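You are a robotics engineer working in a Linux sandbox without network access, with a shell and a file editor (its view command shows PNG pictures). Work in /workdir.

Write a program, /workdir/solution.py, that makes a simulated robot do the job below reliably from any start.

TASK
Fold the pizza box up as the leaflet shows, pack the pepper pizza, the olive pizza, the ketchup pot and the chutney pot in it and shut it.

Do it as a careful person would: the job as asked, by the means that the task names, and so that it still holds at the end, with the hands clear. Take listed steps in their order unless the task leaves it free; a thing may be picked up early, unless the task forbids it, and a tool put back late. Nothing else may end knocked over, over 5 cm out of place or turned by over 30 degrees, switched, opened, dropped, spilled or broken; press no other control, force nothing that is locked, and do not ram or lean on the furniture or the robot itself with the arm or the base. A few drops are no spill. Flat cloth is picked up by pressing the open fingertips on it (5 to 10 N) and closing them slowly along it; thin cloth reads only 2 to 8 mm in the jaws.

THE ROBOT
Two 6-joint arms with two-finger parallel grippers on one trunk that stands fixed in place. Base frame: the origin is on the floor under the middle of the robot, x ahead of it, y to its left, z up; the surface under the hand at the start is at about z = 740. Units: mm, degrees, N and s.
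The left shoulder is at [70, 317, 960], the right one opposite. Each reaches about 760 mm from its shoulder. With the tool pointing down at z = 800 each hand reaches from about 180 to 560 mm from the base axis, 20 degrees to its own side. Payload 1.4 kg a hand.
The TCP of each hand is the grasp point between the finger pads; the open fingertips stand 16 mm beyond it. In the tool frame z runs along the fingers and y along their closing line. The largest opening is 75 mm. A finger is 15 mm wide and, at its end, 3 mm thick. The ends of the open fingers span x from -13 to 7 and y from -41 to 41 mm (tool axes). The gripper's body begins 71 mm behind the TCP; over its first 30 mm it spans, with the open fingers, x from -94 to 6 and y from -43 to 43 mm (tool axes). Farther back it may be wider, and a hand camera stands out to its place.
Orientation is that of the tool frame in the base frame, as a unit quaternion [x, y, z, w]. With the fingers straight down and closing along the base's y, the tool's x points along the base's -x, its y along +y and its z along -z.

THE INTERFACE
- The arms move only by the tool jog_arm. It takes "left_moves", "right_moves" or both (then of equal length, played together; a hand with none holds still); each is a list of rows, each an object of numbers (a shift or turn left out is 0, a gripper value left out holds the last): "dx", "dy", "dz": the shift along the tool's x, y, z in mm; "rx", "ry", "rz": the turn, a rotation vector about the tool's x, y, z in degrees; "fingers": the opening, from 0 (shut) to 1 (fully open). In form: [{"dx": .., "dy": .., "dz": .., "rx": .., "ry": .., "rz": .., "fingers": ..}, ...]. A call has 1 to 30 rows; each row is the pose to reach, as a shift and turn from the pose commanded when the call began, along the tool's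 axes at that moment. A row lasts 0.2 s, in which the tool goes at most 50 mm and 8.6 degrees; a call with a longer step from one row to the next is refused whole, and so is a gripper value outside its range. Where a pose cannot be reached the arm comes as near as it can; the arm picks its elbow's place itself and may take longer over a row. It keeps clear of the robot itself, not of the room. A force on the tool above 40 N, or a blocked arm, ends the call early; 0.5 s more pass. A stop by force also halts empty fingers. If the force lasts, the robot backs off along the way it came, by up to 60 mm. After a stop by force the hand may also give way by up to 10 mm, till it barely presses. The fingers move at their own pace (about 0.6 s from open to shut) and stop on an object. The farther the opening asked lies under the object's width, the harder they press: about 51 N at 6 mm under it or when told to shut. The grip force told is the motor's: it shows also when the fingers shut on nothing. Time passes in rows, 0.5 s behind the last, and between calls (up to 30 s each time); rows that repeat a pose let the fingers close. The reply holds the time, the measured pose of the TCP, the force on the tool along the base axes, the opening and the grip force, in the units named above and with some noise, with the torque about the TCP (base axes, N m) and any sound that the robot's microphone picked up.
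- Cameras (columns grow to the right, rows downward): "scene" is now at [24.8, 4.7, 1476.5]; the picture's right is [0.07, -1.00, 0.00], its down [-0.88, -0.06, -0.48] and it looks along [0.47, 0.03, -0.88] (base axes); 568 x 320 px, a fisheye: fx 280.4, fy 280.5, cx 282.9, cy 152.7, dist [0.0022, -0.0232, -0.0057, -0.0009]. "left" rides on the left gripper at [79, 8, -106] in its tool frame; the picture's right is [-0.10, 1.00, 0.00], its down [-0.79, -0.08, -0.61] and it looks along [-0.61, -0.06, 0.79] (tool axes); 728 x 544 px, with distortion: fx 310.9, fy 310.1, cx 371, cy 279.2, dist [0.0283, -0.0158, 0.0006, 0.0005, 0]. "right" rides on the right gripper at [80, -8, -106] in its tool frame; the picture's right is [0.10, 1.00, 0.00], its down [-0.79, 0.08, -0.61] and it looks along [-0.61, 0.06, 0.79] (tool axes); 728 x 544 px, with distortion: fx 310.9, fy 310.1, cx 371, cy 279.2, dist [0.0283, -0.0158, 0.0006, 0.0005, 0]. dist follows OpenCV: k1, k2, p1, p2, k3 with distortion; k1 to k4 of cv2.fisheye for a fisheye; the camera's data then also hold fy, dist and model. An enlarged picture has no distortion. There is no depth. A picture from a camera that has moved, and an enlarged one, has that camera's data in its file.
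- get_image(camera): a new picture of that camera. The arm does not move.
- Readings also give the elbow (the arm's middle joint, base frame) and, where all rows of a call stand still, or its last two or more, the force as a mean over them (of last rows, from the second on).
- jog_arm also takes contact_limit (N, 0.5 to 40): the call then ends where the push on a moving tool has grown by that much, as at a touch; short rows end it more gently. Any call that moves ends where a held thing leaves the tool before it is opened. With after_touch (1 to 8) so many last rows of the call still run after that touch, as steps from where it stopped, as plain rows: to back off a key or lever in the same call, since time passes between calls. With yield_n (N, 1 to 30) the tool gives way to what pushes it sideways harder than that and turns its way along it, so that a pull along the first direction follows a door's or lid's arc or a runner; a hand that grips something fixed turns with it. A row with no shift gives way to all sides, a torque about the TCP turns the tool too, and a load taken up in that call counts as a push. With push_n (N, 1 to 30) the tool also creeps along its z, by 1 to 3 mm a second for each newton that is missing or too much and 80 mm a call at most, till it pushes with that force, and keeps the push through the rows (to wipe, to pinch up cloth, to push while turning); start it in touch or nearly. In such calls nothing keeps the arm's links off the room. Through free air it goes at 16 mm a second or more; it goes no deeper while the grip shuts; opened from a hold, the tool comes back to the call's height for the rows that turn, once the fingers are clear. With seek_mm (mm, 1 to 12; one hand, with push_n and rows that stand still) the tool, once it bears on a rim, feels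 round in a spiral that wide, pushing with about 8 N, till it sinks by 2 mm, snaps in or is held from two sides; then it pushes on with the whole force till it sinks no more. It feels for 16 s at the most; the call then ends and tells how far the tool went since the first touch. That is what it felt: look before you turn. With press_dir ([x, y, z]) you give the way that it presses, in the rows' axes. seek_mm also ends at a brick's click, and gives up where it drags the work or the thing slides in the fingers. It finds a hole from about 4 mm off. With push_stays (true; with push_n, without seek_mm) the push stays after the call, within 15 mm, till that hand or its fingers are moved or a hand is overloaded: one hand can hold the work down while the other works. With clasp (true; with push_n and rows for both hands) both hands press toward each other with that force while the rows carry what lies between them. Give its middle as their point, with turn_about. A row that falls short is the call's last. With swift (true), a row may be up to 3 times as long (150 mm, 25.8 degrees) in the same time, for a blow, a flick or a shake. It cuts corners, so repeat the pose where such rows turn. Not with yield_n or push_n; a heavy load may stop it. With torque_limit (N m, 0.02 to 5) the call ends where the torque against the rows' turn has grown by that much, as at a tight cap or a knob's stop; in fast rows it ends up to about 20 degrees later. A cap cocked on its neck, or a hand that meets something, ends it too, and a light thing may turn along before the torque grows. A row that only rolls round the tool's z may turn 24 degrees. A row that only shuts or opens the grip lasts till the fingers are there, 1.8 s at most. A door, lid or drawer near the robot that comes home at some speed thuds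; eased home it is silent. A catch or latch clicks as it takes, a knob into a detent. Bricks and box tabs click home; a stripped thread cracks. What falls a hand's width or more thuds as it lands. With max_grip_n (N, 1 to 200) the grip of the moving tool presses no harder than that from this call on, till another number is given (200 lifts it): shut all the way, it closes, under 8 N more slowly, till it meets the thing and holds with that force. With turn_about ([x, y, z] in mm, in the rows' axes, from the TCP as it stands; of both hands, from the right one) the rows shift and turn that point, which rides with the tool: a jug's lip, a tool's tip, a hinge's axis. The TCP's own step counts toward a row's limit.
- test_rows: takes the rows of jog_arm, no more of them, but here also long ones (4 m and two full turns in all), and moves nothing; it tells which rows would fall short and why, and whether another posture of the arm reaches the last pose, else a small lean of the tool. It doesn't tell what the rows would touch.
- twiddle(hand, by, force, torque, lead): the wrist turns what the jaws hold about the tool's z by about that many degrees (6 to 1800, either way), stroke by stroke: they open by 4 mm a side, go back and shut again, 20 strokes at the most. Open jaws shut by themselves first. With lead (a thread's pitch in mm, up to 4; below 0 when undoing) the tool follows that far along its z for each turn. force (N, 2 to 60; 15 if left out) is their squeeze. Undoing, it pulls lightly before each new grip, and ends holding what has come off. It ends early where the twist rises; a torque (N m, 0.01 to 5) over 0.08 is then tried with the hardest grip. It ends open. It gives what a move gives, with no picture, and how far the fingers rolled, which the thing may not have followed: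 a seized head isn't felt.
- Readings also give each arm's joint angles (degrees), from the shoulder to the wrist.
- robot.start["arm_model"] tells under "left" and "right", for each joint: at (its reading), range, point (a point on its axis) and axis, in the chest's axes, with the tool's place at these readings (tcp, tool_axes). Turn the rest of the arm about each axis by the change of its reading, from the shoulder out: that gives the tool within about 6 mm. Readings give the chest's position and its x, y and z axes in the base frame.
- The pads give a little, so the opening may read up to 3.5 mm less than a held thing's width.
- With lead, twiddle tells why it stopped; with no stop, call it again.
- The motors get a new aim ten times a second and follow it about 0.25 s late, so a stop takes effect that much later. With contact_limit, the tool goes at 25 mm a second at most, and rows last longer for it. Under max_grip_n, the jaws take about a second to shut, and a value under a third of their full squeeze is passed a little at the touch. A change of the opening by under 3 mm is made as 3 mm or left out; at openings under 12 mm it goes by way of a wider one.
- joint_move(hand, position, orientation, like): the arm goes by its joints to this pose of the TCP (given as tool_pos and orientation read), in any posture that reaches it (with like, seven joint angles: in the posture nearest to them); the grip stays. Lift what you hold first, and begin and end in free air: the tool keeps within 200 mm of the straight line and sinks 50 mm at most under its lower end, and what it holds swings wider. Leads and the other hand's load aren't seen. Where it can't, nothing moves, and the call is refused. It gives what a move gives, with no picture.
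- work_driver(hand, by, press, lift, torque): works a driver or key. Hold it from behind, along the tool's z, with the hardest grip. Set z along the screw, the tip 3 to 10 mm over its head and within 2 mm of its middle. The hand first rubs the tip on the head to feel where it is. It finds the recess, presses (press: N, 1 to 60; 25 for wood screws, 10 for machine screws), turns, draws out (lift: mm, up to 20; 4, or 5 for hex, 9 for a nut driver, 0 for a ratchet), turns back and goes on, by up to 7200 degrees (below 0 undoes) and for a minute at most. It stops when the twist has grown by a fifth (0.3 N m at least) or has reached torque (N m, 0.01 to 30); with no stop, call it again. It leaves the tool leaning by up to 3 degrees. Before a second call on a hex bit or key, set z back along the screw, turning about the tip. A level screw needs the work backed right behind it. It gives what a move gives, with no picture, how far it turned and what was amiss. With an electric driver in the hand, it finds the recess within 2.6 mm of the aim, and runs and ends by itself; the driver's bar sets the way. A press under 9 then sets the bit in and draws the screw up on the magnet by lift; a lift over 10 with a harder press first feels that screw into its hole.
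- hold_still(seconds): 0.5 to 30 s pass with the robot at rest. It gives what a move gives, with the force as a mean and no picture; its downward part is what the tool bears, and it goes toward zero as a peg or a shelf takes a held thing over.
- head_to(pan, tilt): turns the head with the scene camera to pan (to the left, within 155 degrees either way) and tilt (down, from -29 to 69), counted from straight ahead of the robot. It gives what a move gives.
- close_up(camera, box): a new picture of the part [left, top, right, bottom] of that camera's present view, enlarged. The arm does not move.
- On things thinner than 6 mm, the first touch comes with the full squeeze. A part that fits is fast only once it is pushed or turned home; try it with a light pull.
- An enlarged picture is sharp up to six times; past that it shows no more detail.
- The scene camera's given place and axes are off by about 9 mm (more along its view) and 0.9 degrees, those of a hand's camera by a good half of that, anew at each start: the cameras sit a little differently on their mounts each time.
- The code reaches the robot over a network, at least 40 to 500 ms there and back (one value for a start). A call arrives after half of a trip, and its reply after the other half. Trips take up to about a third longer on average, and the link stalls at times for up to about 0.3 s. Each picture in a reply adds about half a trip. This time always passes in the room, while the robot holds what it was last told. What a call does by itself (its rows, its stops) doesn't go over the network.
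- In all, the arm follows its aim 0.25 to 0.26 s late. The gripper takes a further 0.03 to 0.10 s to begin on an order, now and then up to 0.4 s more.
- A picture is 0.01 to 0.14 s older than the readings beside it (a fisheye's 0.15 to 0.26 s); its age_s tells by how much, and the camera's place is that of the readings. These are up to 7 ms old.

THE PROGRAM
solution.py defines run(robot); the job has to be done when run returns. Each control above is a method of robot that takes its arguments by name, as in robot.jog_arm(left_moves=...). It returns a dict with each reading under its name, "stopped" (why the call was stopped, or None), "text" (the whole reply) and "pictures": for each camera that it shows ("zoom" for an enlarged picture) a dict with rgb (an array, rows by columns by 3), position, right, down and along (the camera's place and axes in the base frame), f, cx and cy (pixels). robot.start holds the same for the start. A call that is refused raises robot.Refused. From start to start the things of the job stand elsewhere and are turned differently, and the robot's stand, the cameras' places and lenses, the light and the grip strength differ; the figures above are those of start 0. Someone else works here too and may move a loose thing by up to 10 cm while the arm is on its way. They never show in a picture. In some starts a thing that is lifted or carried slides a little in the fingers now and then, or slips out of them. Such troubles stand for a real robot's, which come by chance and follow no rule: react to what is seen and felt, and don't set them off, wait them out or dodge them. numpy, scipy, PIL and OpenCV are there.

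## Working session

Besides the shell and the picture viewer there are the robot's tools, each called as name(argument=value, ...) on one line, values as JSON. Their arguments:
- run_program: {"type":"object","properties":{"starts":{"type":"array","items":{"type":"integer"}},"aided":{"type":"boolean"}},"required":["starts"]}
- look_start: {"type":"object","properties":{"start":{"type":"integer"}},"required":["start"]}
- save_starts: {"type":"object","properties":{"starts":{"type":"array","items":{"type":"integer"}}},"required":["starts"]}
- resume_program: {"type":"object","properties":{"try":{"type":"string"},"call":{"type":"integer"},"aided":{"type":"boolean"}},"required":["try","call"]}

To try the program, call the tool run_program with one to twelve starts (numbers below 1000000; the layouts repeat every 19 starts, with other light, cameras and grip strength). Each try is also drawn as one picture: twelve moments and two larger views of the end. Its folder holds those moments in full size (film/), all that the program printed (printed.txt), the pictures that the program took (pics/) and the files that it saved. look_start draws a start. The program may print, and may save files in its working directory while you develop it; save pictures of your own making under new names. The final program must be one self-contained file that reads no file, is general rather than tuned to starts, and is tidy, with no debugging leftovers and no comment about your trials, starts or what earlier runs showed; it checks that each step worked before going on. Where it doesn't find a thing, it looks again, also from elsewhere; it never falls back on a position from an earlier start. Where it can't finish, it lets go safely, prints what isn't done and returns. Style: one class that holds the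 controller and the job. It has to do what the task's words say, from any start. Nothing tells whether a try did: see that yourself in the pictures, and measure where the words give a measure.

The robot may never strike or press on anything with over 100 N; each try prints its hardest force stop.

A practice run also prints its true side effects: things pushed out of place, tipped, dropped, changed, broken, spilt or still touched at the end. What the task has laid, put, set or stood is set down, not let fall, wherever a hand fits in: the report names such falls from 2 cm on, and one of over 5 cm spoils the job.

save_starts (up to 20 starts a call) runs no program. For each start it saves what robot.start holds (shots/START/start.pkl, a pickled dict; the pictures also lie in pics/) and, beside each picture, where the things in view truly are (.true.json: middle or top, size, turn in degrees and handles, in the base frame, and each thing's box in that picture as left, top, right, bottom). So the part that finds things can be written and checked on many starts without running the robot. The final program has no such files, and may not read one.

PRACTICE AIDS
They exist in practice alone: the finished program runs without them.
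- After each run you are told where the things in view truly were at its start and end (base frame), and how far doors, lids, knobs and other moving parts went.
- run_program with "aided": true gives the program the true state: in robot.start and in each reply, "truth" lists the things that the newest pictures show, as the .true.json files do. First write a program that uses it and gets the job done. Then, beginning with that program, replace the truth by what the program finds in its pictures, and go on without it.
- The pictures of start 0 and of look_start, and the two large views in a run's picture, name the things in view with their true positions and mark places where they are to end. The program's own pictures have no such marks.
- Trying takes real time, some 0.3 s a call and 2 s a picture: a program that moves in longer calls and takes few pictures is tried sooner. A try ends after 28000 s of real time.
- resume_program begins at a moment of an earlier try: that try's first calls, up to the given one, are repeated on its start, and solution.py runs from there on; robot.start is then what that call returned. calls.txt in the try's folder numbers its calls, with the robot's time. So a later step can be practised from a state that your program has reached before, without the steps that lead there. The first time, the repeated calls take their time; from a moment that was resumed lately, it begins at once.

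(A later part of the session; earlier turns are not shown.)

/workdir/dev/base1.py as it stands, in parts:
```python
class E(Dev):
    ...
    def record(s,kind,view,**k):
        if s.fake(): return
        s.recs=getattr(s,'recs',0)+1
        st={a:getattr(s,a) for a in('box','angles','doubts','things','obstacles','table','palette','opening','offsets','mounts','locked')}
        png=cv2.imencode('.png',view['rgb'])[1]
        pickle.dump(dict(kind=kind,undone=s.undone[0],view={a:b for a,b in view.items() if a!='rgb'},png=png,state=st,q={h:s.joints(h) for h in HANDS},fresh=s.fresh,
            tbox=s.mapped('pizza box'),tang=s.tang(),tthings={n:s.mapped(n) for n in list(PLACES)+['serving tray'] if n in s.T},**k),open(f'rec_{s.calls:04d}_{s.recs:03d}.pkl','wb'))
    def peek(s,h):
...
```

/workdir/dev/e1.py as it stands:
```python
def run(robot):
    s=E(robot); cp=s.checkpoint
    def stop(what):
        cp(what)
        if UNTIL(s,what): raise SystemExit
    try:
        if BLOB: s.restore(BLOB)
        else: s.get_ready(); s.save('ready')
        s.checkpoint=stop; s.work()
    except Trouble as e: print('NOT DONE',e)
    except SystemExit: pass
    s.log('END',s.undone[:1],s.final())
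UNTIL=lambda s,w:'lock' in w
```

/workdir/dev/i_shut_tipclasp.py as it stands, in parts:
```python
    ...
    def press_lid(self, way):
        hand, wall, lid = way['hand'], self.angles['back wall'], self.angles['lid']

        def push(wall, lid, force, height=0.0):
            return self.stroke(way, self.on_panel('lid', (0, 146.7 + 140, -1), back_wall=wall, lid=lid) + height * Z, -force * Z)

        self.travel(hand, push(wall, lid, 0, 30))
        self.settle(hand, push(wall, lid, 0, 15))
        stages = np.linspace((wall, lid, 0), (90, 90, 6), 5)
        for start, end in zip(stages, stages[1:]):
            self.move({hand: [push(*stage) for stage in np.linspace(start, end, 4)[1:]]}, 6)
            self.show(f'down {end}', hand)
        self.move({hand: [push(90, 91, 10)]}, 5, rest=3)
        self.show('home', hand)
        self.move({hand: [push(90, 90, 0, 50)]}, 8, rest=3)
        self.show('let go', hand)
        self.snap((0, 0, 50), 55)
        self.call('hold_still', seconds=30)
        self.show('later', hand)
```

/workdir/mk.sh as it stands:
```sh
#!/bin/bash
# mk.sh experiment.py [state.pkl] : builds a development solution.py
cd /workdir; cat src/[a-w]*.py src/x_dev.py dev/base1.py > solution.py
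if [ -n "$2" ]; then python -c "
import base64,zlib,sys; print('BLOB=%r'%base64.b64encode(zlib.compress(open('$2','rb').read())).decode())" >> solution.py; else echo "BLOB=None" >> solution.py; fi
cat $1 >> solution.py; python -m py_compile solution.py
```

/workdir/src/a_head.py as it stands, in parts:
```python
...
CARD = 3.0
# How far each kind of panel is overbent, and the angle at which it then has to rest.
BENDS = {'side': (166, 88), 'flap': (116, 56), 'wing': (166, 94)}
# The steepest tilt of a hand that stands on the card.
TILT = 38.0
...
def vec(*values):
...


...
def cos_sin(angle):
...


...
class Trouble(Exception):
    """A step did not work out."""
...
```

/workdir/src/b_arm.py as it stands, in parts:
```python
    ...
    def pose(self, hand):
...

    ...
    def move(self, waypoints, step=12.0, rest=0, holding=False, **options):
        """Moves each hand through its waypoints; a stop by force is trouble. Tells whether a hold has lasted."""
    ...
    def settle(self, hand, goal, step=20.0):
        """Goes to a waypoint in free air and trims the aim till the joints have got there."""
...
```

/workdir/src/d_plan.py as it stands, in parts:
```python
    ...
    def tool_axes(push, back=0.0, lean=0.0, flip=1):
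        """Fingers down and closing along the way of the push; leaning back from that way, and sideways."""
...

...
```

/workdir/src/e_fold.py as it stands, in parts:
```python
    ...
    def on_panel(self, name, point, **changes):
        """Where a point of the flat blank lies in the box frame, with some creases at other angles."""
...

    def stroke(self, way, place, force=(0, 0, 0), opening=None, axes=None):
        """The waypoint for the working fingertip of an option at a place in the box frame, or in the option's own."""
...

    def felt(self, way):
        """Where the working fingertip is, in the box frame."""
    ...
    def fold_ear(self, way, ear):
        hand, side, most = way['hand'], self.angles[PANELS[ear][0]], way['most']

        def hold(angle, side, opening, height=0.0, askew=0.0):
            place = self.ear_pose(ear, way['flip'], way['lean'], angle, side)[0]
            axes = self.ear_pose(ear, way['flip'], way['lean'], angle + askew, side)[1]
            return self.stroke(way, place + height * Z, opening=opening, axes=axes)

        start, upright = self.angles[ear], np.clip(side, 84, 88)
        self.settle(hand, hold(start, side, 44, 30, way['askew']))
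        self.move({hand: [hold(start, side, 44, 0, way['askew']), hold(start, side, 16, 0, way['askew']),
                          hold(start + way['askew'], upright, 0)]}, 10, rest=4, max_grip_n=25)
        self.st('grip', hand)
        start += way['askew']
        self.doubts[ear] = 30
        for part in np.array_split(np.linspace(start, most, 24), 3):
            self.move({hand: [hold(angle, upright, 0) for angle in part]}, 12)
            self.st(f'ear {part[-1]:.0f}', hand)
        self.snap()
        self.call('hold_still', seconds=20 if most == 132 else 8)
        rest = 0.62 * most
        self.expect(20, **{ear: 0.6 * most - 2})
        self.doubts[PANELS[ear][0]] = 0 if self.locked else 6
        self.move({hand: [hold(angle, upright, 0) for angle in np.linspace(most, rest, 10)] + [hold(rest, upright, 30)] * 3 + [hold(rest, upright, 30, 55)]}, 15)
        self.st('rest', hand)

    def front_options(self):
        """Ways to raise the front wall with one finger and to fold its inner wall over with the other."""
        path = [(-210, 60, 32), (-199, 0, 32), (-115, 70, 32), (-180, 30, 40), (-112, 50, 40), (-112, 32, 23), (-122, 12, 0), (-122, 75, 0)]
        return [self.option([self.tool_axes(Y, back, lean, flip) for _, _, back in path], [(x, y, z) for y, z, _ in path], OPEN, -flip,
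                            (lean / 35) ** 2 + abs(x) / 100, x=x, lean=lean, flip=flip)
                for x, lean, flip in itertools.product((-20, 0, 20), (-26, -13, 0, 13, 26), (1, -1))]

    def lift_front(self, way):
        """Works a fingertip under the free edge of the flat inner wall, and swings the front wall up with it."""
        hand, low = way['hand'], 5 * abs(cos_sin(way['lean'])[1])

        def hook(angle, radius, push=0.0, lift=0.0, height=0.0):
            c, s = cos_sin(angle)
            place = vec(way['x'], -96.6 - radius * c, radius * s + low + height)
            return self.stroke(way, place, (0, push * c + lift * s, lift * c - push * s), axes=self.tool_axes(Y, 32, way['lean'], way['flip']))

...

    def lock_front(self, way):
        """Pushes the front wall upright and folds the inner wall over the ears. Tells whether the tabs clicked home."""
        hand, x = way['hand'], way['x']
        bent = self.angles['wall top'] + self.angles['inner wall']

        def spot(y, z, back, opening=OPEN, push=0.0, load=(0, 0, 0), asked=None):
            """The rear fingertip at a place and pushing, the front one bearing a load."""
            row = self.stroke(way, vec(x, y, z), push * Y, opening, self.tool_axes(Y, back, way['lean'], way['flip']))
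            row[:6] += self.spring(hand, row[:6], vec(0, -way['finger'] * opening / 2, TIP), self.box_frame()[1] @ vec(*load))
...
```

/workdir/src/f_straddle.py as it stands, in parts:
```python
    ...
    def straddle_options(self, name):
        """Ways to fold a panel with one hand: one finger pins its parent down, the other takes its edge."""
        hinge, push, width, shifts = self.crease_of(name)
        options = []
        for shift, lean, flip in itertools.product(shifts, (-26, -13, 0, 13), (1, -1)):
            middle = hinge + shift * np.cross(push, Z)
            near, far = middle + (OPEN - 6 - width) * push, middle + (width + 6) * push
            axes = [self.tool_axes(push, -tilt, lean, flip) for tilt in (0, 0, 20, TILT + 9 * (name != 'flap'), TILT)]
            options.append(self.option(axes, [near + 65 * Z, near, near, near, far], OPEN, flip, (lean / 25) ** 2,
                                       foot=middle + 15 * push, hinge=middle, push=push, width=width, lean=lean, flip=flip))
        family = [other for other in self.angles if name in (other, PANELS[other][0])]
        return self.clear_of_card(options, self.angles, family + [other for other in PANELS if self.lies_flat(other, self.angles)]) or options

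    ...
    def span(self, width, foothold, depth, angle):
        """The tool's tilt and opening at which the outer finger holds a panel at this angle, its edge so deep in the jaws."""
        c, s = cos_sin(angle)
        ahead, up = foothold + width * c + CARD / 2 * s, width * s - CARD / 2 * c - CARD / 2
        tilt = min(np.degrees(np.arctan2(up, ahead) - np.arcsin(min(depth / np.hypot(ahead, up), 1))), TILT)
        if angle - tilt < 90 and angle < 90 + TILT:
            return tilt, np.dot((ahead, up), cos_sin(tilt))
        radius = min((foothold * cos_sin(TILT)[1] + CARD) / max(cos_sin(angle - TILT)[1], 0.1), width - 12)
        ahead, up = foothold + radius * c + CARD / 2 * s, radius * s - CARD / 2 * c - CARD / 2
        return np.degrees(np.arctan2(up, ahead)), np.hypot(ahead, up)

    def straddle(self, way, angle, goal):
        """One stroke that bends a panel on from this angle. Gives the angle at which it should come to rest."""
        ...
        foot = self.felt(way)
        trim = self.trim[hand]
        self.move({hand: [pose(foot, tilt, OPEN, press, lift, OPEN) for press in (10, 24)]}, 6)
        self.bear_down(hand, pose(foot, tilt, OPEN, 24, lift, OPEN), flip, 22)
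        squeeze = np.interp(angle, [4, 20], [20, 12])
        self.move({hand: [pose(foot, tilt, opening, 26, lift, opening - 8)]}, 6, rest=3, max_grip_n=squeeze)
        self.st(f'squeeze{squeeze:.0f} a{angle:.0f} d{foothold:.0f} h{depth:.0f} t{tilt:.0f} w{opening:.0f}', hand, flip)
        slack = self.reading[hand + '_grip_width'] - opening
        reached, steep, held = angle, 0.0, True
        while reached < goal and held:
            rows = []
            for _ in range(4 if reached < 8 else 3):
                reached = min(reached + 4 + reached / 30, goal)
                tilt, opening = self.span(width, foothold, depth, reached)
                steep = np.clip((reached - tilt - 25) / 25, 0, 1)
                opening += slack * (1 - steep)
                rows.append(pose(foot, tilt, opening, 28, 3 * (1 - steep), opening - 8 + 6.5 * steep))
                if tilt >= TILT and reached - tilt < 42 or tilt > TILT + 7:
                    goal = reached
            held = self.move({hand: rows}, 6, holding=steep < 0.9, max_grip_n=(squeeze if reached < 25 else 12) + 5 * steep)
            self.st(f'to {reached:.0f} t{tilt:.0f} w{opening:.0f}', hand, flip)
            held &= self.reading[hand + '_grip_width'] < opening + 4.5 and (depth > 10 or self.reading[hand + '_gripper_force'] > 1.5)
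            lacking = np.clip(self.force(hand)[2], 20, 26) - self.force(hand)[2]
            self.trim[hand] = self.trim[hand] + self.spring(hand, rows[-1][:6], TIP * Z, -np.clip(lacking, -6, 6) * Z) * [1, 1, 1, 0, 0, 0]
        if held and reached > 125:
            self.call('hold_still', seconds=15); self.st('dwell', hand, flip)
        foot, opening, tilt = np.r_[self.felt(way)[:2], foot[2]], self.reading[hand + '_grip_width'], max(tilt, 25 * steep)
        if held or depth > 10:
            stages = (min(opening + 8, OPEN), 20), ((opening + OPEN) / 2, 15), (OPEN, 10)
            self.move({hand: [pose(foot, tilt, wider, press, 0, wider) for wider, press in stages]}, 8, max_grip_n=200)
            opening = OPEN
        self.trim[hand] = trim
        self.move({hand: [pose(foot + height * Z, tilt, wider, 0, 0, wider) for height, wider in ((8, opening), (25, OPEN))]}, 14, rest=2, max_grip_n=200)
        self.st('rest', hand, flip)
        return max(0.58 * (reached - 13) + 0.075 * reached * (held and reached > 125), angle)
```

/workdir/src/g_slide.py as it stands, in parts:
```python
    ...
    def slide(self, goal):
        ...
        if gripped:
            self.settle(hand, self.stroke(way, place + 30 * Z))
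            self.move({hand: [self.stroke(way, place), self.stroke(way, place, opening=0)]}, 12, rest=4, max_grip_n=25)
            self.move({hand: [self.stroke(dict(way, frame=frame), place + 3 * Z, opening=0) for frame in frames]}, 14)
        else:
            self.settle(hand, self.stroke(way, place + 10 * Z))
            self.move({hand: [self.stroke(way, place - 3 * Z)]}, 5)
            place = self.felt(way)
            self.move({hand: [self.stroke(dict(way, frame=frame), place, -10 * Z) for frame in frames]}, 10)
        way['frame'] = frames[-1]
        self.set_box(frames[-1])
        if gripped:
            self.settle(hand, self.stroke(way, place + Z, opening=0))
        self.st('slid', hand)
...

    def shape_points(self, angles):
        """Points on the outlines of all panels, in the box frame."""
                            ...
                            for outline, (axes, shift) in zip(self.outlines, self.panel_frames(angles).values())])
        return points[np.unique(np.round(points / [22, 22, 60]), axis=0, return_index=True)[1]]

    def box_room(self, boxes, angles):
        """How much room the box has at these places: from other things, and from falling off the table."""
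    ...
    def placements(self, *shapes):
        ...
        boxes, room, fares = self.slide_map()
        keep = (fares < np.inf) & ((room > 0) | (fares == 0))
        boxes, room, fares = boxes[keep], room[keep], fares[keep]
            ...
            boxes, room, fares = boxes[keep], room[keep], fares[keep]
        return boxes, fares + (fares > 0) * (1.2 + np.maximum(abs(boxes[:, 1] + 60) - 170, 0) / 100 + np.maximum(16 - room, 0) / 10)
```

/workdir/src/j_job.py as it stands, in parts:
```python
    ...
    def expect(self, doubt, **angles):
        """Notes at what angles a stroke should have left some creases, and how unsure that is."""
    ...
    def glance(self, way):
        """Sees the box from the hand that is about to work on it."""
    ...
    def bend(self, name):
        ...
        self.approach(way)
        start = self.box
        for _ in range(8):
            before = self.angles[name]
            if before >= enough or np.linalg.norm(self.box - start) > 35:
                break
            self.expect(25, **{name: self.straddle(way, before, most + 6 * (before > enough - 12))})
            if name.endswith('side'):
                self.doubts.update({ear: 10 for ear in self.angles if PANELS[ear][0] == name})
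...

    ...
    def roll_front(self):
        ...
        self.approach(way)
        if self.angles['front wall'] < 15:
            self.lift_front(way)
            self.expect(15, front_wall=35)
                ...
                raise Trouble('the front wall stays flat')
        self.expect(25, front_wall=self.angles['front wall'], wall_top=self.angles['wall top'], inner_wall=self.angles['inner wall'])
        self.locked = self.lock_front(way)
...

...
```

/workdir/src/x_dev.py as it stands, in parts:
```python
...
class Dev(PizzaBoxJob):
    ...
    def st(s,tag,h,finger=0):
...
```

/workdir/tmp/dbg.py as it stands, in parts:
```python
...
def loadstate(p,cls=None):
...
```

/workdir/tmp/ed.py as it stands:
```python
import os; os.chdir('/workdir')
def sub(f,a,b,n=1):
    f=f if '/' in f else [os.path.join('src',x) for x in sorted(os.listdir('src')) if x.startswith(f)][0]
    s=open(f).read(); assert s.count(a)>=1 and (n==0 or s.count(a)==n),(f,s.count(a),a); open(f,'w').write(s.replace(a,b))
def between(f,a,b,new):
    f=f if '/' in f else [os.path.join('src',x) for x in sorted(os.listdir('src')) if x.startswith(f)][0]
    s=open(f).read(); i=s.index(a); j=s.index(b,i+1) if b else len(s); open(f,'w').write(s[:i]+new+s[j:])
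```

```bash
cd /workdir
cat > tmp/p.py <<'E'
from ed import *
between('f_str',"        radius = min((foothold * cos_sin(TILT)[1] + CARD) / max","        ahead, up = foothold + radius","        radius = min(foothold * cos_sin(TILT)[1] + CARD, width - 12)\n")
sub('f_str',"""                if tilt >= TILT and reached - tilt < 42 or tilt > TILT + 7:
                    goal = reached
""","""                if np.dot((foothold, 0) + width * vec(*cos_sin(reached)), cos_sin(tilt)) < 2:
                    goal = reached
                if reached == goal:
                    break
""")
sub('f_str',"        reached, steep, held = angle, 0.0, True\n","        reached, steep, held = angle, 0.0, True\n        goal = goal if angle > 31 else min(goal, 52 + 0.8 * angle)\n")
sub('f_str',"seconds=15","seconds=30")
sub('f_str',"0.075 * reached","0.09 * reached")
sub('f_str',"TILT + 9 * (name != 'flap')","TILT + 3")
sub('f_str',"pose(foot, tilt, opening, 28, 3","pose(foot, tilt, opening, 26, 3")
sub('e_fold',"seconds=20 if most == 132 else 8","seconds=30 if most > 100 else 5")
between('e_fold',"    def lift_front","    def lock_front",'''    def lift_front(self, way, push):
        """Bends the flat front wall up a little by its edge, then gets a fingertip under it and swings it up."""
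        hand, low = way['hand'], 5 * abs(cos_sin(way['lean'])[1])

        def hook(back, angle, radius, push=0.0, lift=0.0, height=0.0):
            c, s = cos_sin(angle)
            place = vec(way['x'], -96.6 - radius * c, radius * s + low + height)
            return self.stroke(way, place, (0, push * c + lift * s, lift * c - push * s), axes=self.tool_axes(Y, back, way['lean'], way['flip']))

        def meet_edge(back, push):
            self.settle(hand, hook(back, 0, 114, height=8))
            self.move({hand: [hook(back, 0, 111, height=-3)]}, 4)
            ground = self.felt(way)[2] - low - 1
            self.move({hand: [hook(back, 0, 102.7, share * push, -3, ground) for share in (0, 0.3, 0.6, 0.8, 1, 1)]}, 6)
            self.st('edge', hand, way['finger'])

        if self.on_panel('inner wall', (0, -199, 0))[2] < 7:
            meet_edge(10, push)
            self.move({hand: [hook(10, angle, 102.7 - angle / 10, push * (1 - angle / 120), 3) for angle in np.linspace(3, 33, 8)]}, 10)
            self.st('up', hand, way['finger'])
            self.move({hand: [hook(10, 16, 102, 8), hook(10, 6, 103, 2), hook(10, 7, 118)]}, 12)
        meet_edge(32, 10)
        for stages in (((4, 100, 10, 3), (20, 96, 10, 3)), ((20, 96, 10, 3), (45, 80, 4, 3)), ((45, 80, 4, 3), (76, 72, 1, 3))):
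            self.move({hand: [hook(32, *stage) for stage in np.linspace(*stages, 6)]}, 8)
            self.st(f'lift {stages[1][0]}', hand, way['finger'])
        self.move({hand: [hook(32, angle, radius) for angle, radius in ((60, 76), (45, 80), (28, 88), (26, 130), (50, 150))]}, 14)
        self.st('rest', hand, way['finger'])

''')
sub('e_fold',"path = [(-210, 60, 32), (-199, 0, 32),","path = [(-210, 60, 32), (-199, 0, 10), (-199, 0, 32),")
between('j_job',"        if self.angles['front wall'] < 15:\n            self.lift_front","        self.expect(25, front_wall=self","""        for push in (14, 18, 11, 16, None):
            if self.angles['front wall'] > 20:
                break
            if push is None:
                raise Trouble('the front wall stays flat')
            self.lift_front(way, push)
            self.expect(15, front_wall=30)
            self.expect(5, wall_top=self.angles['wall top'] + 1, inner_wall=self.angles['inner wall'] + 1)
            self.glance(way)
""")
sub('j_job',"""        start = self.box
        for _ in range(8):
            before = self.angles[name]
            if before >= enough or np.linalg.norm(self.box - start) > 35:
                break
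            self.expect(25, **{name: self.straddle(way, before, most + 6 * (before > enough - 12))})
""","""        start, last_strokes = self.box, 2
        for _ in range(8):
            before = self.angles[name]
            last_strokes -= before > enough - 12
            if before >= enough or last_strokes < 0 or np.linalg.norm(self.box - start) > 25:
                break
            self.expect(25, **{name: self.straddle(way, before, most + 4 * (before > enough - 12))})
""")
sub('a_head',"'side': (166, 88)","'side': (160, 89)")
sub('g_slide',"""            self.move({hand: [self.stroke(dict(way, frame=frame), place, -10 * Z) for frame in frames]}, 10)
        way['frame'] = frames[-1]
""","""            self.move({hand: [self.stroke(dict(way, frame=frame), place, -10 * Z) for frame in frames]}, 10)
            end = dict(way, frame=frames[-1])
            self.move({hand: [self.stroke(end, place + (place - self.felt(end)) * [1, 1, 0], -10 * Z)]}, 10)
        way['frame'] = frames[-1]
""")
sub('g_slide',"""        return points[np.unique(np.round(points / [22, 22, 60]), axis=0, return_index=True)[1]]""",
"""        points = points[np.argsort(-np.linalg.norm(points - points.mean(0), axis=1))]
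        return points[np.unique(np.round(points / [22, 22, 60]), axis=0, return_index=True)[1]]""")
sub('g_slide',"((room > 0) | (fares == 0))","((room > 6) | (fares == 0))")
sub('g_slide',"np.maximum(16 - room, 0) / 10","np.maximum(25 - room, 0) / 15")
E
cd tmp && python p.py && cd .. && sed -i "s/^UNTIL=.*/UNTIL=lambda s,w:'lock' in w and (s.locked or s.__dict__.setdefault('nl',[]).append(1) or len(s.nl)>2)/" dev/e1.py && ./mk.sh dev/e1.py && cat tmp/dbg.py && cd tmp && python - <<'E'
from dbg import *
import glob
s=loadstate(glob.glob('/workdir/runs/071_start10/state_296*')[0])
print(s.things['tray'], s.T['serving tray']['centre'], s.T['serving tray']['yaw'])
for b in ([311.1,-167.1,190.6],[312,-170,189]): print(s.box_room(np.array(b),s.angles))
for fh in (29,38,46,50): print(fh,[(a,*np.round(s.span(49.9,fh,22,a))) for a in (110,125,130,140,150,160,166)])
E
```

```text
import sys,pickle,numpy as np,cv2,os,io
sys.path.insert(0,'/workdir'); import solution as S
from util import sheet
from solution import *
class Rb:
    Refused=Exception
    def __init__(s,r): s.start=r
def loadstate(p,cls=None):
    d=pickle.load(open(p,'rb')); j=(cls or S.PizzaBoxJob)(Rb(d['reading'])); j.__dict__.update(d); j.note=j.log=lambda *a:print(*a); return j
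def top(j,boxes=(),arms=(),k=.32):
    im=np.full((int(1150*k),int(1700*k),3),255,np.uint8)
    def px(P): P=np.asarray(P); return np.int32(np.stack([(850-P[...,1])*k,(1000-P[...,0])*k],-1))
    def line(P,c): cv2.polylines(im,[px(P)],True,c,1,cv2.LINE_AA)
    def rect(pose,h): o,a=j.box_frame(np.array(pose,float)); return o+np.c_[np.array(h)*[[1,1],[-1,1],[-1,-1],[1,-1]],[0]*4]@a.T
    line(rect(*j.table),(0,100,200)); line(rect((23,0,0),(144,395)),(0,0,0))
    for n,p in j.things.items(): line(rect(p,np.array(SIZES[n.split()[-1]][:2])/2),(0,150,0))
    for n,(o,yaw,lo,hi,lean) in j.obstacles.items(): line(o+np.array([[lo[0],lo[1],0],[hi[0],lo[1],0],[hi[0],hi[1],0],[lo[0],hi[1],0]])@about(2,yaw).T,(255,0,255))
    for b,c in zip([j.box,*boxes],[(255,0,0),(0,0,255),(0,150,150)]*9):
        o,a=j.box_frame(np.array(b,float))
        for n,(ax,sh) in j.panel_frames(j.angles).items(): ol=np.array(PANELS[n][3]); line(o+(sh+np.c_[ol,[0]*len(ol)]@ax.T)@a.T,c)
    for h,q,w in arms:
        for m,r in zip(*j.arm_balls(h,q,w)): cv2.circle(im,tuple(px(m).tolist()),int(r*k),(90,90,90),1)
    return imTraceback (most recent call last):
  File "<stdin>", line 1, in <module>
  File "/workdir/tmp/dbg.py", line 3, in <module>
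    from util import sheet
ModuleNotFoundError: No module named 'util'
```

```bash
cd /workdir; ls -la tmp/util.py dev/ | head -60; ls tmp | head -80
```

```text
dev/:
total 208
drwxr-xr-x  2 agent agent  4096 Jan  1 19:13 .
drwxr-xr-x 14 agent agent  4096 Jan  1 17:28 ..
-rw-r--r--  1 agent agent   220 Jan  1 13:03 a1.py
-rw-r--r--  1 agent agent  3584 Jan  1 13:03 base1.py
-rw-r--r--  1 agent agent  2326 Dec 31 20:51 box.py
-rw-r--r--  1 agent agent   467 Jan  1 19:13 e1.py
-rw-r--r--  1 agent agent  1348 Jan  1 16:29 e2.py
-rw-r--r--  1 agent agent  1107 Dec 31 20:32 e3.py
-rw-r--r--  1 agent agent   811 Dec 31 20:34 e4.py
-rw-r--r--  1 agent agent  2013 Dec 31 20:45 e5.py
-rw-r--r--  1 agent agent  2399 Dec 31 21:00 f1.py
-rw-r--r--  1 agent agent  3153 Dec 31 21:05 f2.py
-rw-r--r--  1 agent agent   197 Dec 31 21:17 g1.py
-rw-r--r--  1 agent agent   267 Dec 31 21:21 g2.py
-rw-r--r--  1 agent agent   280 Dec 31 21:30 g3.py
-rw-r--r--  1 agent agent   132 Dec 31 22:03 g4.py
-rw-r--r--  1 agent agent   339 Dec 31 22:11 g5.py
-rw-r--r--  1 agent agent   629 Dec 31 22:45 g6.py
-rw-r--r--  1 agent agent   146 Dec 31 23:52 g7.py
-rw-r--r--  1 agent agent   661 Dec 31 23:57 g8.py
-rw-r--r--  1 agent agent   258 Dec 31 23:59 g9.py
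-rw-r--r--  1 agent agent  1057 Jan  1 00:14 h1.py
-rw-r--r--  1 agent agent  2150 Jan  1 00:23 h2.py
-rw-r--r--  1 agent agent   858 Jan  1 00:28 h3.py
-rw-r--r--  1 agent agent   584 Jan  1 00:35 h4.py
-rw-r--r--  1 agent agent   648 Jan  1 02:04 h5.py
-rw-r--r--  1 agent agent   186 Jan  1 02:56 h6.py
-rw-r--r--  1 agent agent   688 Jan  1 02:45 h7.py
-rw-r--r--  1 agent agent   301 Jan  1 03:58 h8.py
-rw-r--r--  1 agent agent  6304 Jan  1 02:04 i_shut_T.py
-rw-r--r--  1 agent agent 10668 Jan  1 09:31 i_shut_paddle.py
-rw-r--r--  1 agent agent  7215 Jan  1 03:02 i_shut_push.py
-rw-r--r--  1 agent agent 10360 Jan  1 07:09 i_shut_tipclasp.py
-rw-r--r--  1 agent agent 11261 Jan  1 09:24 i_shut_vclasp.py
-rw-r--r--  1 agent agent   131 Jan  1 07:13 j1.py
-rw-r--r--  1 agent agent   553 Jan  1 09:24 j2.py
-rw-r--r--  1 agent agent   375 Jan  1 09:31 k1.py
-rw-r--r--  1 agent agent  6206 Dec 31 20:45 lib0.py
-rw-r--r--  1 agent agent     1 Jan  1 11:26 nil.py
-rw-r--r--  1 agent agent  1637 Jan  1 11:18 s1.py
-rw-r--r--  1 agent agent   534 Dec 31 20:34 state.py
-rw-r--r--  1 agent agent   364 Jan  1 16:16 u1.py
-rw-r--r--  1 agent agent  1630 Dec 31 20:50 util.py
a.png
b.png
bf.py
blank.png
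cal.py
dbg.py
e_fold_G.py
e_fold_push.py
ed.py
env.py
f1.txt
f2.txt
fake.py
fb.pkl
fb.py
fb.txt
fb_out.txt
fk
fk_a.txt
fk_b.txt
g
items.py
k.py
k2.py
l
lf.py
lg.py
log.txt
m.py
p.py
pnp.pkl
pnp.py
pp.py
rw.py
sol_g3.py
ss.py
sv.py
sv2.py
t1.py
t2.py
t3.py
tab.py
td.py
td2.py
tips.py
v.py
wj.pyls: cannot access 'tmp/util.py': No such file or directory
```

```bash
cd /workdir; cp dev/util.py tmp/util.py; cat tmp/util.py; cd tmp && python - <<'E'
from dbg import *
import glob
s=loadstate(glob.glob('/workdir/runs/071_start10/state_296*')[0])
print(s.things['tray'], s.T['serving tray']['centre'], s.T['serving tray']['yaw'])
for b in ([311.1,-167.1,190.6],[312,-170,189]): print(s.box_room(np.array(b),s.angles))
for fh in (29,38,46,50): print(fh,[(a,*np.round(s.span(49.9,fh,22,a)).astype(int).tolist()) for a in (110,125,130,140,150,160,166)])
E
grep things /workdir/runs/071_start10/log.txt | cut -c1-200; ls /workdir/runs/071_start10 | head -30 | tr '\n' ' '
```

```text
import sys; sys.path.insert(0,'/workdir/dev')
from lib0 import *
import json,glob
def load(fn):
    p=json.load(open(fn.replace('.png','.json')))
    p={k:(np.array(v) if isinstance(v,list) else v) for k,v in p.items()}
    p['rgb']=cv2.imread(fn)[:,:,::-1].copy(); return p
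def sheet(fns,cols,out='/workdir/tmp/a.png',w=None,crop=None):
    ims=[]
    for f in fns:
        i=cv2.imread(f) if isinstance(f,str) else f
        if crop: i=i[crop[1]:crop[3],crop[0]:crop[2]]
        if w: i=cv2.resize(i,(w,int(i.shape[0]*w/i.shape[1])),interpolation=cv2.INTER_AREA)
        i=i.copy()
        if isinstance(f,str): cv2.putText(i,f.split('/')[-1][:-4],(4,16),0,.5,(0,255,255),1)
        ims.append(i)
    H=max(i.shape[0] for i in ims); W=max(i.shape[1] for i in ims)
    rows=(len(ims)+cols-1)//cols; a=np.zeros((rows*H,cols*W,3),np.uint8)
    for k,i in enumerate(ims): a[k//cols*H:k//cols*H+i.shape[0],k%cols*W:k%cols*W+i.shape[1]]=i
    cv2.imwrite(out,a)
def scatter(x,y,c=None,title='',W=400,H=300):
    a=np.full((H,W,3),255,np.uint8); x=np.array(x,float); y=np.array(y,float)
    lo=np.array([x.min(),y.min()]); hi=np.array([x.max(),y.max()])+1e-9
    def px(u,v): return int(20+(u-lo[0])/(hi[0]-lo[0])*(W-40)),int(H-20-(v-lo[1])/(hi[1]-lo[1])*(H-50))
    cv2.line(a,px(0,lo[1]),px(0,hi[1]),(200,200,200)); cv2.line(a,px(lo[0],0),px(hi[0],0),(200,200,200))
    for i in range(len(x)): cv2.circle(a,px(x[i],y[i]),2,[(200,0,0),(0,0,220),(0,150,0),(0,150,200),(150,0,150)][0 if c is None else int(c[i])%5],-1)
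    cv2.putText(a,f'{title} x[{lo[0]:.2f},{hi[0]:.2f}] y[{lo[1]:.2f},{hi[1]:.2f}]',(4,16),0,.42,(0,0,0),1); return a
[500.  136.  109.8] [502.0, 132.0, 747.0] 109.0
4.860288619391753
-0.024767932633949385
29 [(110, 38, 39), (125, 38, 26), (130, 43, 23), (140, 43, 19), (150, 41, 16), (160, 35, 12), (166, 29, 10)]
38 [(110, 38, 46), (125, 38, 33), (130, 42, 30), (140, 42, 25), (150, 39, 21), (160, 33, 16), (166, 26, 14)]
46 [(110, 33, 50), (125, 35, 38), (130, 41, 36), (140, 41, 30), (150, 38, 25), (160, 32, 20), (166, 25, 18)]
50 [(110, 31, 53), (125, 40, 42), (130, 41, 39), (140, 40, 33), (150, 38, 27), (160, 31, 22), (166, 25, 19)]
[36 69s] things pepp[-1.  -0.4  0.4] oliv[-0.5  0.2 -0.3] ketc[ 1.   0.8 70.4] chut[-0.2  1.2 70.4]
calls.txt film film.png log.txt pics printed.txt rec_0038_001.pkl rec_0055_002.pkl rec_0057_003.pkl rec_0070_004.pkl rec_0087_005.pkl rec_0091_006.pkl rec_0093_007.pkl rec_0101_008.pkl rec_0103_009.pkl rec_0110_010.pkl rec_0112_011.pkl rec_0122_012.pkl rec_0124_013.pkl rec_0136_014.pkl rec_0150_015.pkl rec_0166_016.pkl rec_0186_017.pkl rec_0205_018.pkl rec_0224_019.pkl rec_0238_020.pkl rec_0252_021.pkl rec_0256_022.pkl rec_0258_023.pkl rec_0273_024.pkl 
```

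run_program(starts=[5,7,9,10], aided=true)

```text
start 5: the program ran to its end; ended at 1132 s after 474 calls; force stops 0; side effects: none; picture: runs/072_start5/film.png
truly, at the start (base frame, mm): pizza box middle [396.0, -22.0, 741.0], turned 149.0 degrees; pepper pizza middle [697.0, 324.0, 755.0], turned -9.0 degrees; pizza box inside top [395.0, -23.0, 743.0], turned 149.0 degrees; olive pizza middle [687.0, 239.0, 755.0], turned -5.0 degrees; ketchup pot middle [636.0, 136.0, 760.0], turned -7.0 degrees; chutney pot middle [712.0, 127.0, 760.0], turned -7.0 degrees; pizza box right front ear middle [349.0, 148.0, 741.0], turned to -0.0 degrees (shut 90.0, open 0.0); pizza box right back ear middle [225.0, -62.0, 741.0], turned to 0.0 degrees (shut 90.0, open 0.0); pizza box right side middle [287.0, 43.0, 741.0], turned to 0.0 degrees (shut 90.0, open 0.0); pizza box back wall middle [334.0, -127.0, 741.0], turned to -0.0 degrees (shut 90.0, open 0.0); pizza box inner wall middle [486.0, 131.0, 741.0], turned to 0.0 degrees (shut 90.0, open 0.0); pizza box right lid wing middle [172.0, -171.0, 741.0], turned to 0.0 degrees (shut 90.0, open 0.0); pizza box wall top middle [472.0, 107.0, 741.0], turned to -0.0 degrees (shut 90.0, open 0.0); pizza box front wall middle [458.0, 83.0, 741.0], turned to -0.0 degrees (shut 90.0, open 0.0); pizza box lid middle [274.0, -227.0, 741.0], turned to 0.0 degrees (shut 90.0, open 0.0); pizza box left back ear middle [443.0, -191.0, 741.0], turned to 0.0 degrees (shut 90.0, open 0.0)
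truly, at the end (base frame, mm): pizza box middle [404.0, 116.0, 742.0], turned 162.0 degrees; pepper pizza middle [697.0, 324.0, 755.0], turned -9.0 degrees; pizza box inside top [404.0, 114.0, 743.0], turned 162.0 degrees; olive pizza middle [687.0, 239.0, 755.0], turned -5.0 degrees; ketchup pot middle [637.0, 136.0, 760.0], turned -7.0 degrees; chutney pot middle [712.0, 127.0, 760.0], turned -7.0 degrees; pizza box lid flap middle [297.0, -217.0, 742.0], turned to 0.0 degrees (shut 90.0, open 0.0)
truly, parts that move: pizza box right front ear turns from 90 (shut) to 0 (open) degrees: -0 at the start, -76 to 143.7 on the way, 89.6 at the end; pizza box right back ear turns from 90 (shut) to 0 (open) degrees: 0 at the start, -75.9 to 0 on the way, -43.1 at the end; pizza box right side turns from 90 (shut) to 0 (open) degrees: 0 at the start, 0 to 160 on the way, 90 at the end; pizza box back wall turns from 90 (shut) to 0 (open) degrees: -0 at the start, -0.1 to 0.1 on the way, -0 at the end; pizza box inner wall turns from 90 (shut) to 0 (open) degrees: 0 at the start, 0 to 111.5 on the way, 99.9 at the end; pizza box right lid wing turns from 90 (shut) to 0 (open) degrees: 0 at the start, 0 to 0 on the way, 0 at the end; pizza box wall top turns from 90 (shut) to 0 (open) degrees: -0 at the start, -0 to 98.3 on the way, 79.2 at the end; pizza box front wall turns from 90 (shut) to 0 (open) degrees: -0 at the start, -0 to 90.5 on the way, 89.5 at the end

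start 7: the program ran to its end; ended at 1603 s after 710 calls; force stops 0; side effects: none; picture: runs/072_start7/film.png
truly, at the start (base frame, mm): pizza box middle [432.0, -180.0, 741.0], turned 141.0 degrees; pepper pizza middle [371.0, 109.0, 755.0], turned 155.0 degrees; pizza box inside top [431.0, -182.0, 743.0], turned 141.0 degrees; olive pizza middle [405.0, 188.0, 755.0], turned 159.0 degrees; ketchup pot middle [482.0, 272.0, 760.0], turned 157.0 degrees; chutney pot middle [412.0, 302.0, 760.0], turned 157.0 degrees; pizza box right side middle [333.0, -101.0, 741.0], turned to 0.0 degrees (shut 90.0, open 0.0); pizza box right back ear middle [258.0, -196.0, 741.0], turned to 0.0 degrees (shut 90.0, open 0.0); pizza box right front ear middle [410.0, -6.0, 741.0], turned to 0.0 degrees (shut 90.0, open 0.0); pizza box back wall middle [356.0, -275.0, 741.0], turned to -0.0 degrees (shut 90.0, open 0.0); pizza box front wall middle [508.0, -85.0, 741.0], turned to -0.0 degrees (shut 90.0, open 0.0); pizza box wall top middle [526.0, -63.0, 741.0], turned to -0.0 degrees (shut 90.0, open 0.0); pizza box right lid wing middle [190.0, -296.0, 741.0], turned to 0.0 degrees (shut 90.0, open 0.0); pizza box inner wall middle [544.0, -42.0, 741.0], turned to -0.0 degrees (shut 90.0, open 0.0); pizza box lid middle [283.0, -366.0, 741.0], turned to -0.0 degrees (shut 90.0, open 0.0); pizza box left side middle [531.0, -260.0, 741.0], turned to 0.0 degrees (shut 90.0, open 0.0)
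truly, at the end (base frame, mm): pizza box middle [445.0, -206.0, 741.0], turned 155.0 degrees; pepper pizza middle [371.0, 109.0, 755.0], turned 155.0 degrees; pizza box inside top [445.0, -207.0, 743.0], turned 155.0 degrees; olive pizza middle [405.0, 188.0, 755.0], turned 159.0 degrees; ketchup pot middle [482.0, 272.0, 760.0], turned 157.0 degrees; chutney pot middle [412.0, 302.0, 760.0], turned 157.0 degrees; pizza box lid flap middle [295.0, -522.0, 742.0], turned to 0.0 degrees (shut 90.0, open 0.0); pizza box right lid wing middle [236.0, -374.0, 742.0], turned to 0.0 degrees (shut 90.0, open 0.0); pizza box lid middle [343.0, -421.0, 742.0], turned to -0.0 degrees (shut 90.0, open 0.0); pizza box right back ear middle [297.0, -269.0, 766.0], turned to -9.9 degrees (shut 90.0, open 0.0); pizza box left lid wing middle [447.0, -474.0, 742.0], turned to 0.0 degrees (shut 90.0, open 0.0); pizza box back wall middle [393.0, -316.0, 742.0], turned to 0.0 degrees (shut 90.0, open 0.0)
truly, parts that move: pizza box right side turns from 90 (shut) to 0 (open) degrees: 0 at the start, 0 to 146.3 on the way, 87.4 at the end; pizza box right back ear turns from 90 (shut) to 0 (open) degrees: 0 at the start, -25.7 to 0.4 on the way, -9.9 at the end; pizza box right front ear turns from 90 (shut) to 0 (open) degrees: 0 at the start, -25.5 to 143.1 on the way, 85.5 at the end; pizza box back wall turns from 90 (shut) to 0 (open) degrees: -0 at the start, -0.1 to 1.3 on the way, 0 at the end; pizza box front wall turns from 90 (shut) to 0 (open) degrees: -0 at the start, -0 to 91.4 on the way, 52 at the end; pizza box wall top turns from 90 (shut) to 0 (open) degrees: -0 at the start, -0 to 80.9 on the way, 42.6 at the end; pizza box right lid wing turns from 90 (shut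) to 0 (open) degrees: 0 at the start, 0 to 0 on the way, 0 at the end; pizza box inner wall turns from 90 (shut) to 0 (open) degrees: -0 at the start, -0.7 to 111.7 on the way, 66.2 at the end

start 9: the program ran to its end; ended at 1140 s after 554 calls; force stops 0; side effects: none; picture: runs/072_start9/film.png
truly, at the start (base frame, mm): pizza box middle [303.0, -124.0, 741.0], turned 148.0 degrees; pepper pizza middle [748.0, 65.0, 755.0], turned -127.0 degrees; pizza box inside top [302.0, -125.0, 743.0], turned 148.0 degrees; olive pizza middle [677.0, 113.0, 755.0], turned -123.0 degrees; ketchup pot middle [610.0, 206.0, 760.0], turned -125.0 degrees; chutney pot middle [567.0, 144.0, 760.0], turned -125.0 degrees; pizza box front wall middle [368.0, -21.0, 741.0], turned to -0.0 degrees (shut 90.0, open 0.0); pizza box wall top middle [383.0, 3.0, 741.0], turned to -0.0 degrees (shut 90.0, open 0.0); pizza box right side middle [196.0, -56.0, 741.0], turned to 0.0 degrees (shut 90.0, open 0.0); pizza box left side middle [410.0, -191.0, 741.0], turned to 0.0 degrees (shut 90.0, open 0.0); pizza box inner wall middle [398.0, 27.0, 741.0], turned to 0.0 degrees (shut 90.0, open 0.0); pizza box right front ear middle [261.0, 47.0, 741.0], turned to -0.0 degrees (shut 90.0, open 0.0); pizza box back wall middle [238.0, -227.0, 741.0], turned to -0.0 degrees (shut 90.0, open 0.0); pizza box left front ear middle [475.0, -87.0, 741.0], turned to -0.0 degrees (shut 90.0, open 0.0); pizza box left back ear middle [346.0, -294.0, 741.0], turned to 0.0 degrees (shut 90.0, open 0.0); box leaflet middle [468.0, -375.0, 873.0], turned -130.0 degrees
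truly, at the end (base frame, mm): pizza box middle [361.0, -62.0, 742.0], turned 146.0 degrees; pepper pizza middle [748.0, 65.0, 755.0], turned -127.0 degrees; pizza box inside top [360.0, -63.0, 743.0], turned 146.0 degrees; olive pizza middle [677.0, 113.0, 755.0], turned -123.0 degrees; ketchup pot middle [610.0, 206.0, 760.0], turned -125.0 degrees; chutney pot middle [567.0, 144.0, 760.0], turned -125.0 degrees; pizza box lid flap middle [167.0, -354.0, 742.0], turned to 0.0 degrees (shut 90.0, open 0.0); pizza box lid middle [229.0, -260.0, 741.0], turned to 0.0 degrees (shut 90.0, open 0.0); pizza box left lid wing middle [324.0, -328.0, 742.0], turned to 0.0 degrees (shut 90.0, open 0.0); pizza box right lid wing middle [130.0, -198.0, 742.0], turned to 0.2 degrees (shut 90.0, open 0.0); box leaflet middle [468.0, -376.0, 873.0], turned -130.0 degrees
truly, parts that move: pizza box front wall turns from 90 (shut) to 0 (open) degrees: -0 at the start, -0 to 90.8 on the way, 89.5 at the end; pizza box wall top turns from 90 (shut) to 0 (open) degrees: -0 at the start, -0.1 to 98.2 on the way, 82 at the end; pizza box right side turns from 90 (shut) to 0 (open) degrees: 0 at the start, 0 to 150.5 on the way, 90.1 at the end; pizza box left side turns from 90 (shut) to 0 (open) degrees: 0 at the start, 0 to 147 on the way, 89 at the end; pizza box inner wall turns from 90 (shut) to 0 (open) degrees: 0 at the start, -1.5 to 110.2 on the way, 97.1 at the end; pizza box right front ear turns from 90 (shut) to 0 (open) degrees: -0 at the start, -38.2 to 144.3 on the way, 89.6 at the end; pizza box back wall turns from 90 (shut) to 0 (open) degrees: -0 at the start, -0.8 to 0.4 on the way, -0 at the end; pizza box left front ear turns from 90 (shut) to 0 (open) degrees: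 -0 at the start, -26.4 to 143.1 on the way, 89.6 at the end

start 10: the program ran to its end; ended at 1263 s after 491 calls; force stops 0; side effects: none; picture: runs/072_start10/film.png
truly, at the start (base frame, mm): pizza box middle [283.0, -199.0, 741.0], turned 177.0 degrees; pepper pizza middle [404.0, 98.0, 755.0], turned 107.0 degrees; pizza box inside top [283.0, -201.0, 743.0], turned 177.0 degrees; olive pizza middle [485.0, 126.0, 755.0], turned 111.0 degrees; ketchup pot middle [599.0, 125.0, 760.0], turned 109.0 degrees; chutney pot middle [575.0, 197.0, 760.0], turned 109.0 degrees; pizza box left side middle [409.0, -207.0, 741.0], turned to 0.0 degrees (shut 90.0, open 0.0); pizza box front wall middle [290.0, -78.0, 741.0], turned to -0.0 degrees (shut 90.0, open 0.0); pizza box left front ear middle [416.0, -85.0, 741.0], turned to -0.0 degrees (shut 90.0, open 0.0); serving tray middle [502.0, 132.0, 747.0], turned 109.0 degrees; pizza box back wall middle [276.0, -321.0, 741.0], turned to -0.0 degrees (shut 90.0, open 0.0); pizza box left back ear middle [402.0, -328.0, 741.0], turned to 0.0 degrees (shut 90.0, open 0.0); pizza box wall top middle [292.0, -50.0, 741.0], turned to -0.0 degrees (shut 90.0, open 0.0); pizza box inner wall middle [293.0, -22.0, 741.0], turned to 0.0 degrees (shut 90.0, open 0.0); pizza box lid middle [269.0, -437.0, 741.0], turned to 0.0 degrees (shut 90.0, open 0.0); pizza box left lid wing middle [385.0, -448.0, 741.0], turned to 0.0 degrees (shut 90.0, open 0.0)
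truly, at the end (base frame, mm): pizza box middle [405.0, -275.0, 742.0], turned 151.0 degrees; pepper pizza middle [404.0, 98.0, 755.0], turned 107.0 degrees; pizza box inside top [404.0, -276.0, 743.0], turned 151.0 degrees; olive pizza middle [485.0, 126.0, 755.0], turned 111.0 degrees; ketchup pot middle [599.0, 125.0, 760.0], turned 109.0 degrees; chutney pot middle [575.0, 197.0, 760.0], turned 109.0 degrees; pizza box right lid wing middle [185.0, -428.0, 742.0], turned to 0.0 degrees (shut 90.0, open 0.0); pizza box lid flap middle [233.0, -580.0, 742.0], turned to 0.0 degrees (shut 90.0, open 0.0); pizza box lid middle [288.0, -482.0, 741.0], turned to 0.0 degrees (shut 90.0, open 0.0); pizza box right back ear middle [254.0, -329.0, 766.0], turned to -0.2 degrees (shut 90.0, open 0.0); blue t-shirt middle [413.0, 549.0, 772.0], its own corners (two of the hem, then the upper outer ends) [[334.0, 545.0, 741.0], [406.0, 553.0, 741.0], [462.0, 451.0, 741.0], [358.0, 626.0, 741.0]], the middle of its top edge [497.0, 527.0, 745.0], 20% lying open; pizza box back wall middle [345.0, -381.0, 741.0], turned to -0.0 degrees (shut 90.0, open 0.0); pizza box left lid wing middle [388.0, -542.0, 742.0], turned to 0.0 degrees (shut 90.0, open 0.0); pizza box left back ear middle [439.0, -433.0, 766.0], turned to -7.2 degrees (shut 90.0, open 0.0); pizza box right side middle [314.0, -224.0, 767.0], turned to 84.3 degrees (shut 90.0, open 0.0)
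truly, parts that move: pizza box left side turns from 90 (shut) to 0 (open) degrees: 0 at the start, 0 to 144 on the way, 85.2 at the end; pizza box front wall turns from 90 (shut) to 0 (open) degrees: -0 at the start, -0 to 0.1 on the way, 0 at the end; pizza box left front ear turns from 90 (shut) to 0 (open) degrees: -0 at the start, -18.1 to -0 on the way, -4.7 at the end; pizza box back wall turns from 90 (shut) to 0 (open) degrees: -0 at the start, -0 to 0.3 on the way, -0 at the end; pizza box left back ear turns from 90 (shut) to 0 (open) degrees: 0 at the start, -18.4 to 0 on the way, -7.2 at the end; pizza box wall top turns from 90 (shut) to 0 (open) degrees: -0 at the start, -0 to -0 on the way, -0 at the end; pizza box inner wall turns from 90 (shut) to 0 (open) degrees: 0 at the start, 0 to 0 on the way, -0 at the end; pizza box lid turns from 90 (shut) to 0 (open) degrees: 0 at the start, -0.1 to 0 on the way, 0 at the end
NOT DONE could not fold the right side
```

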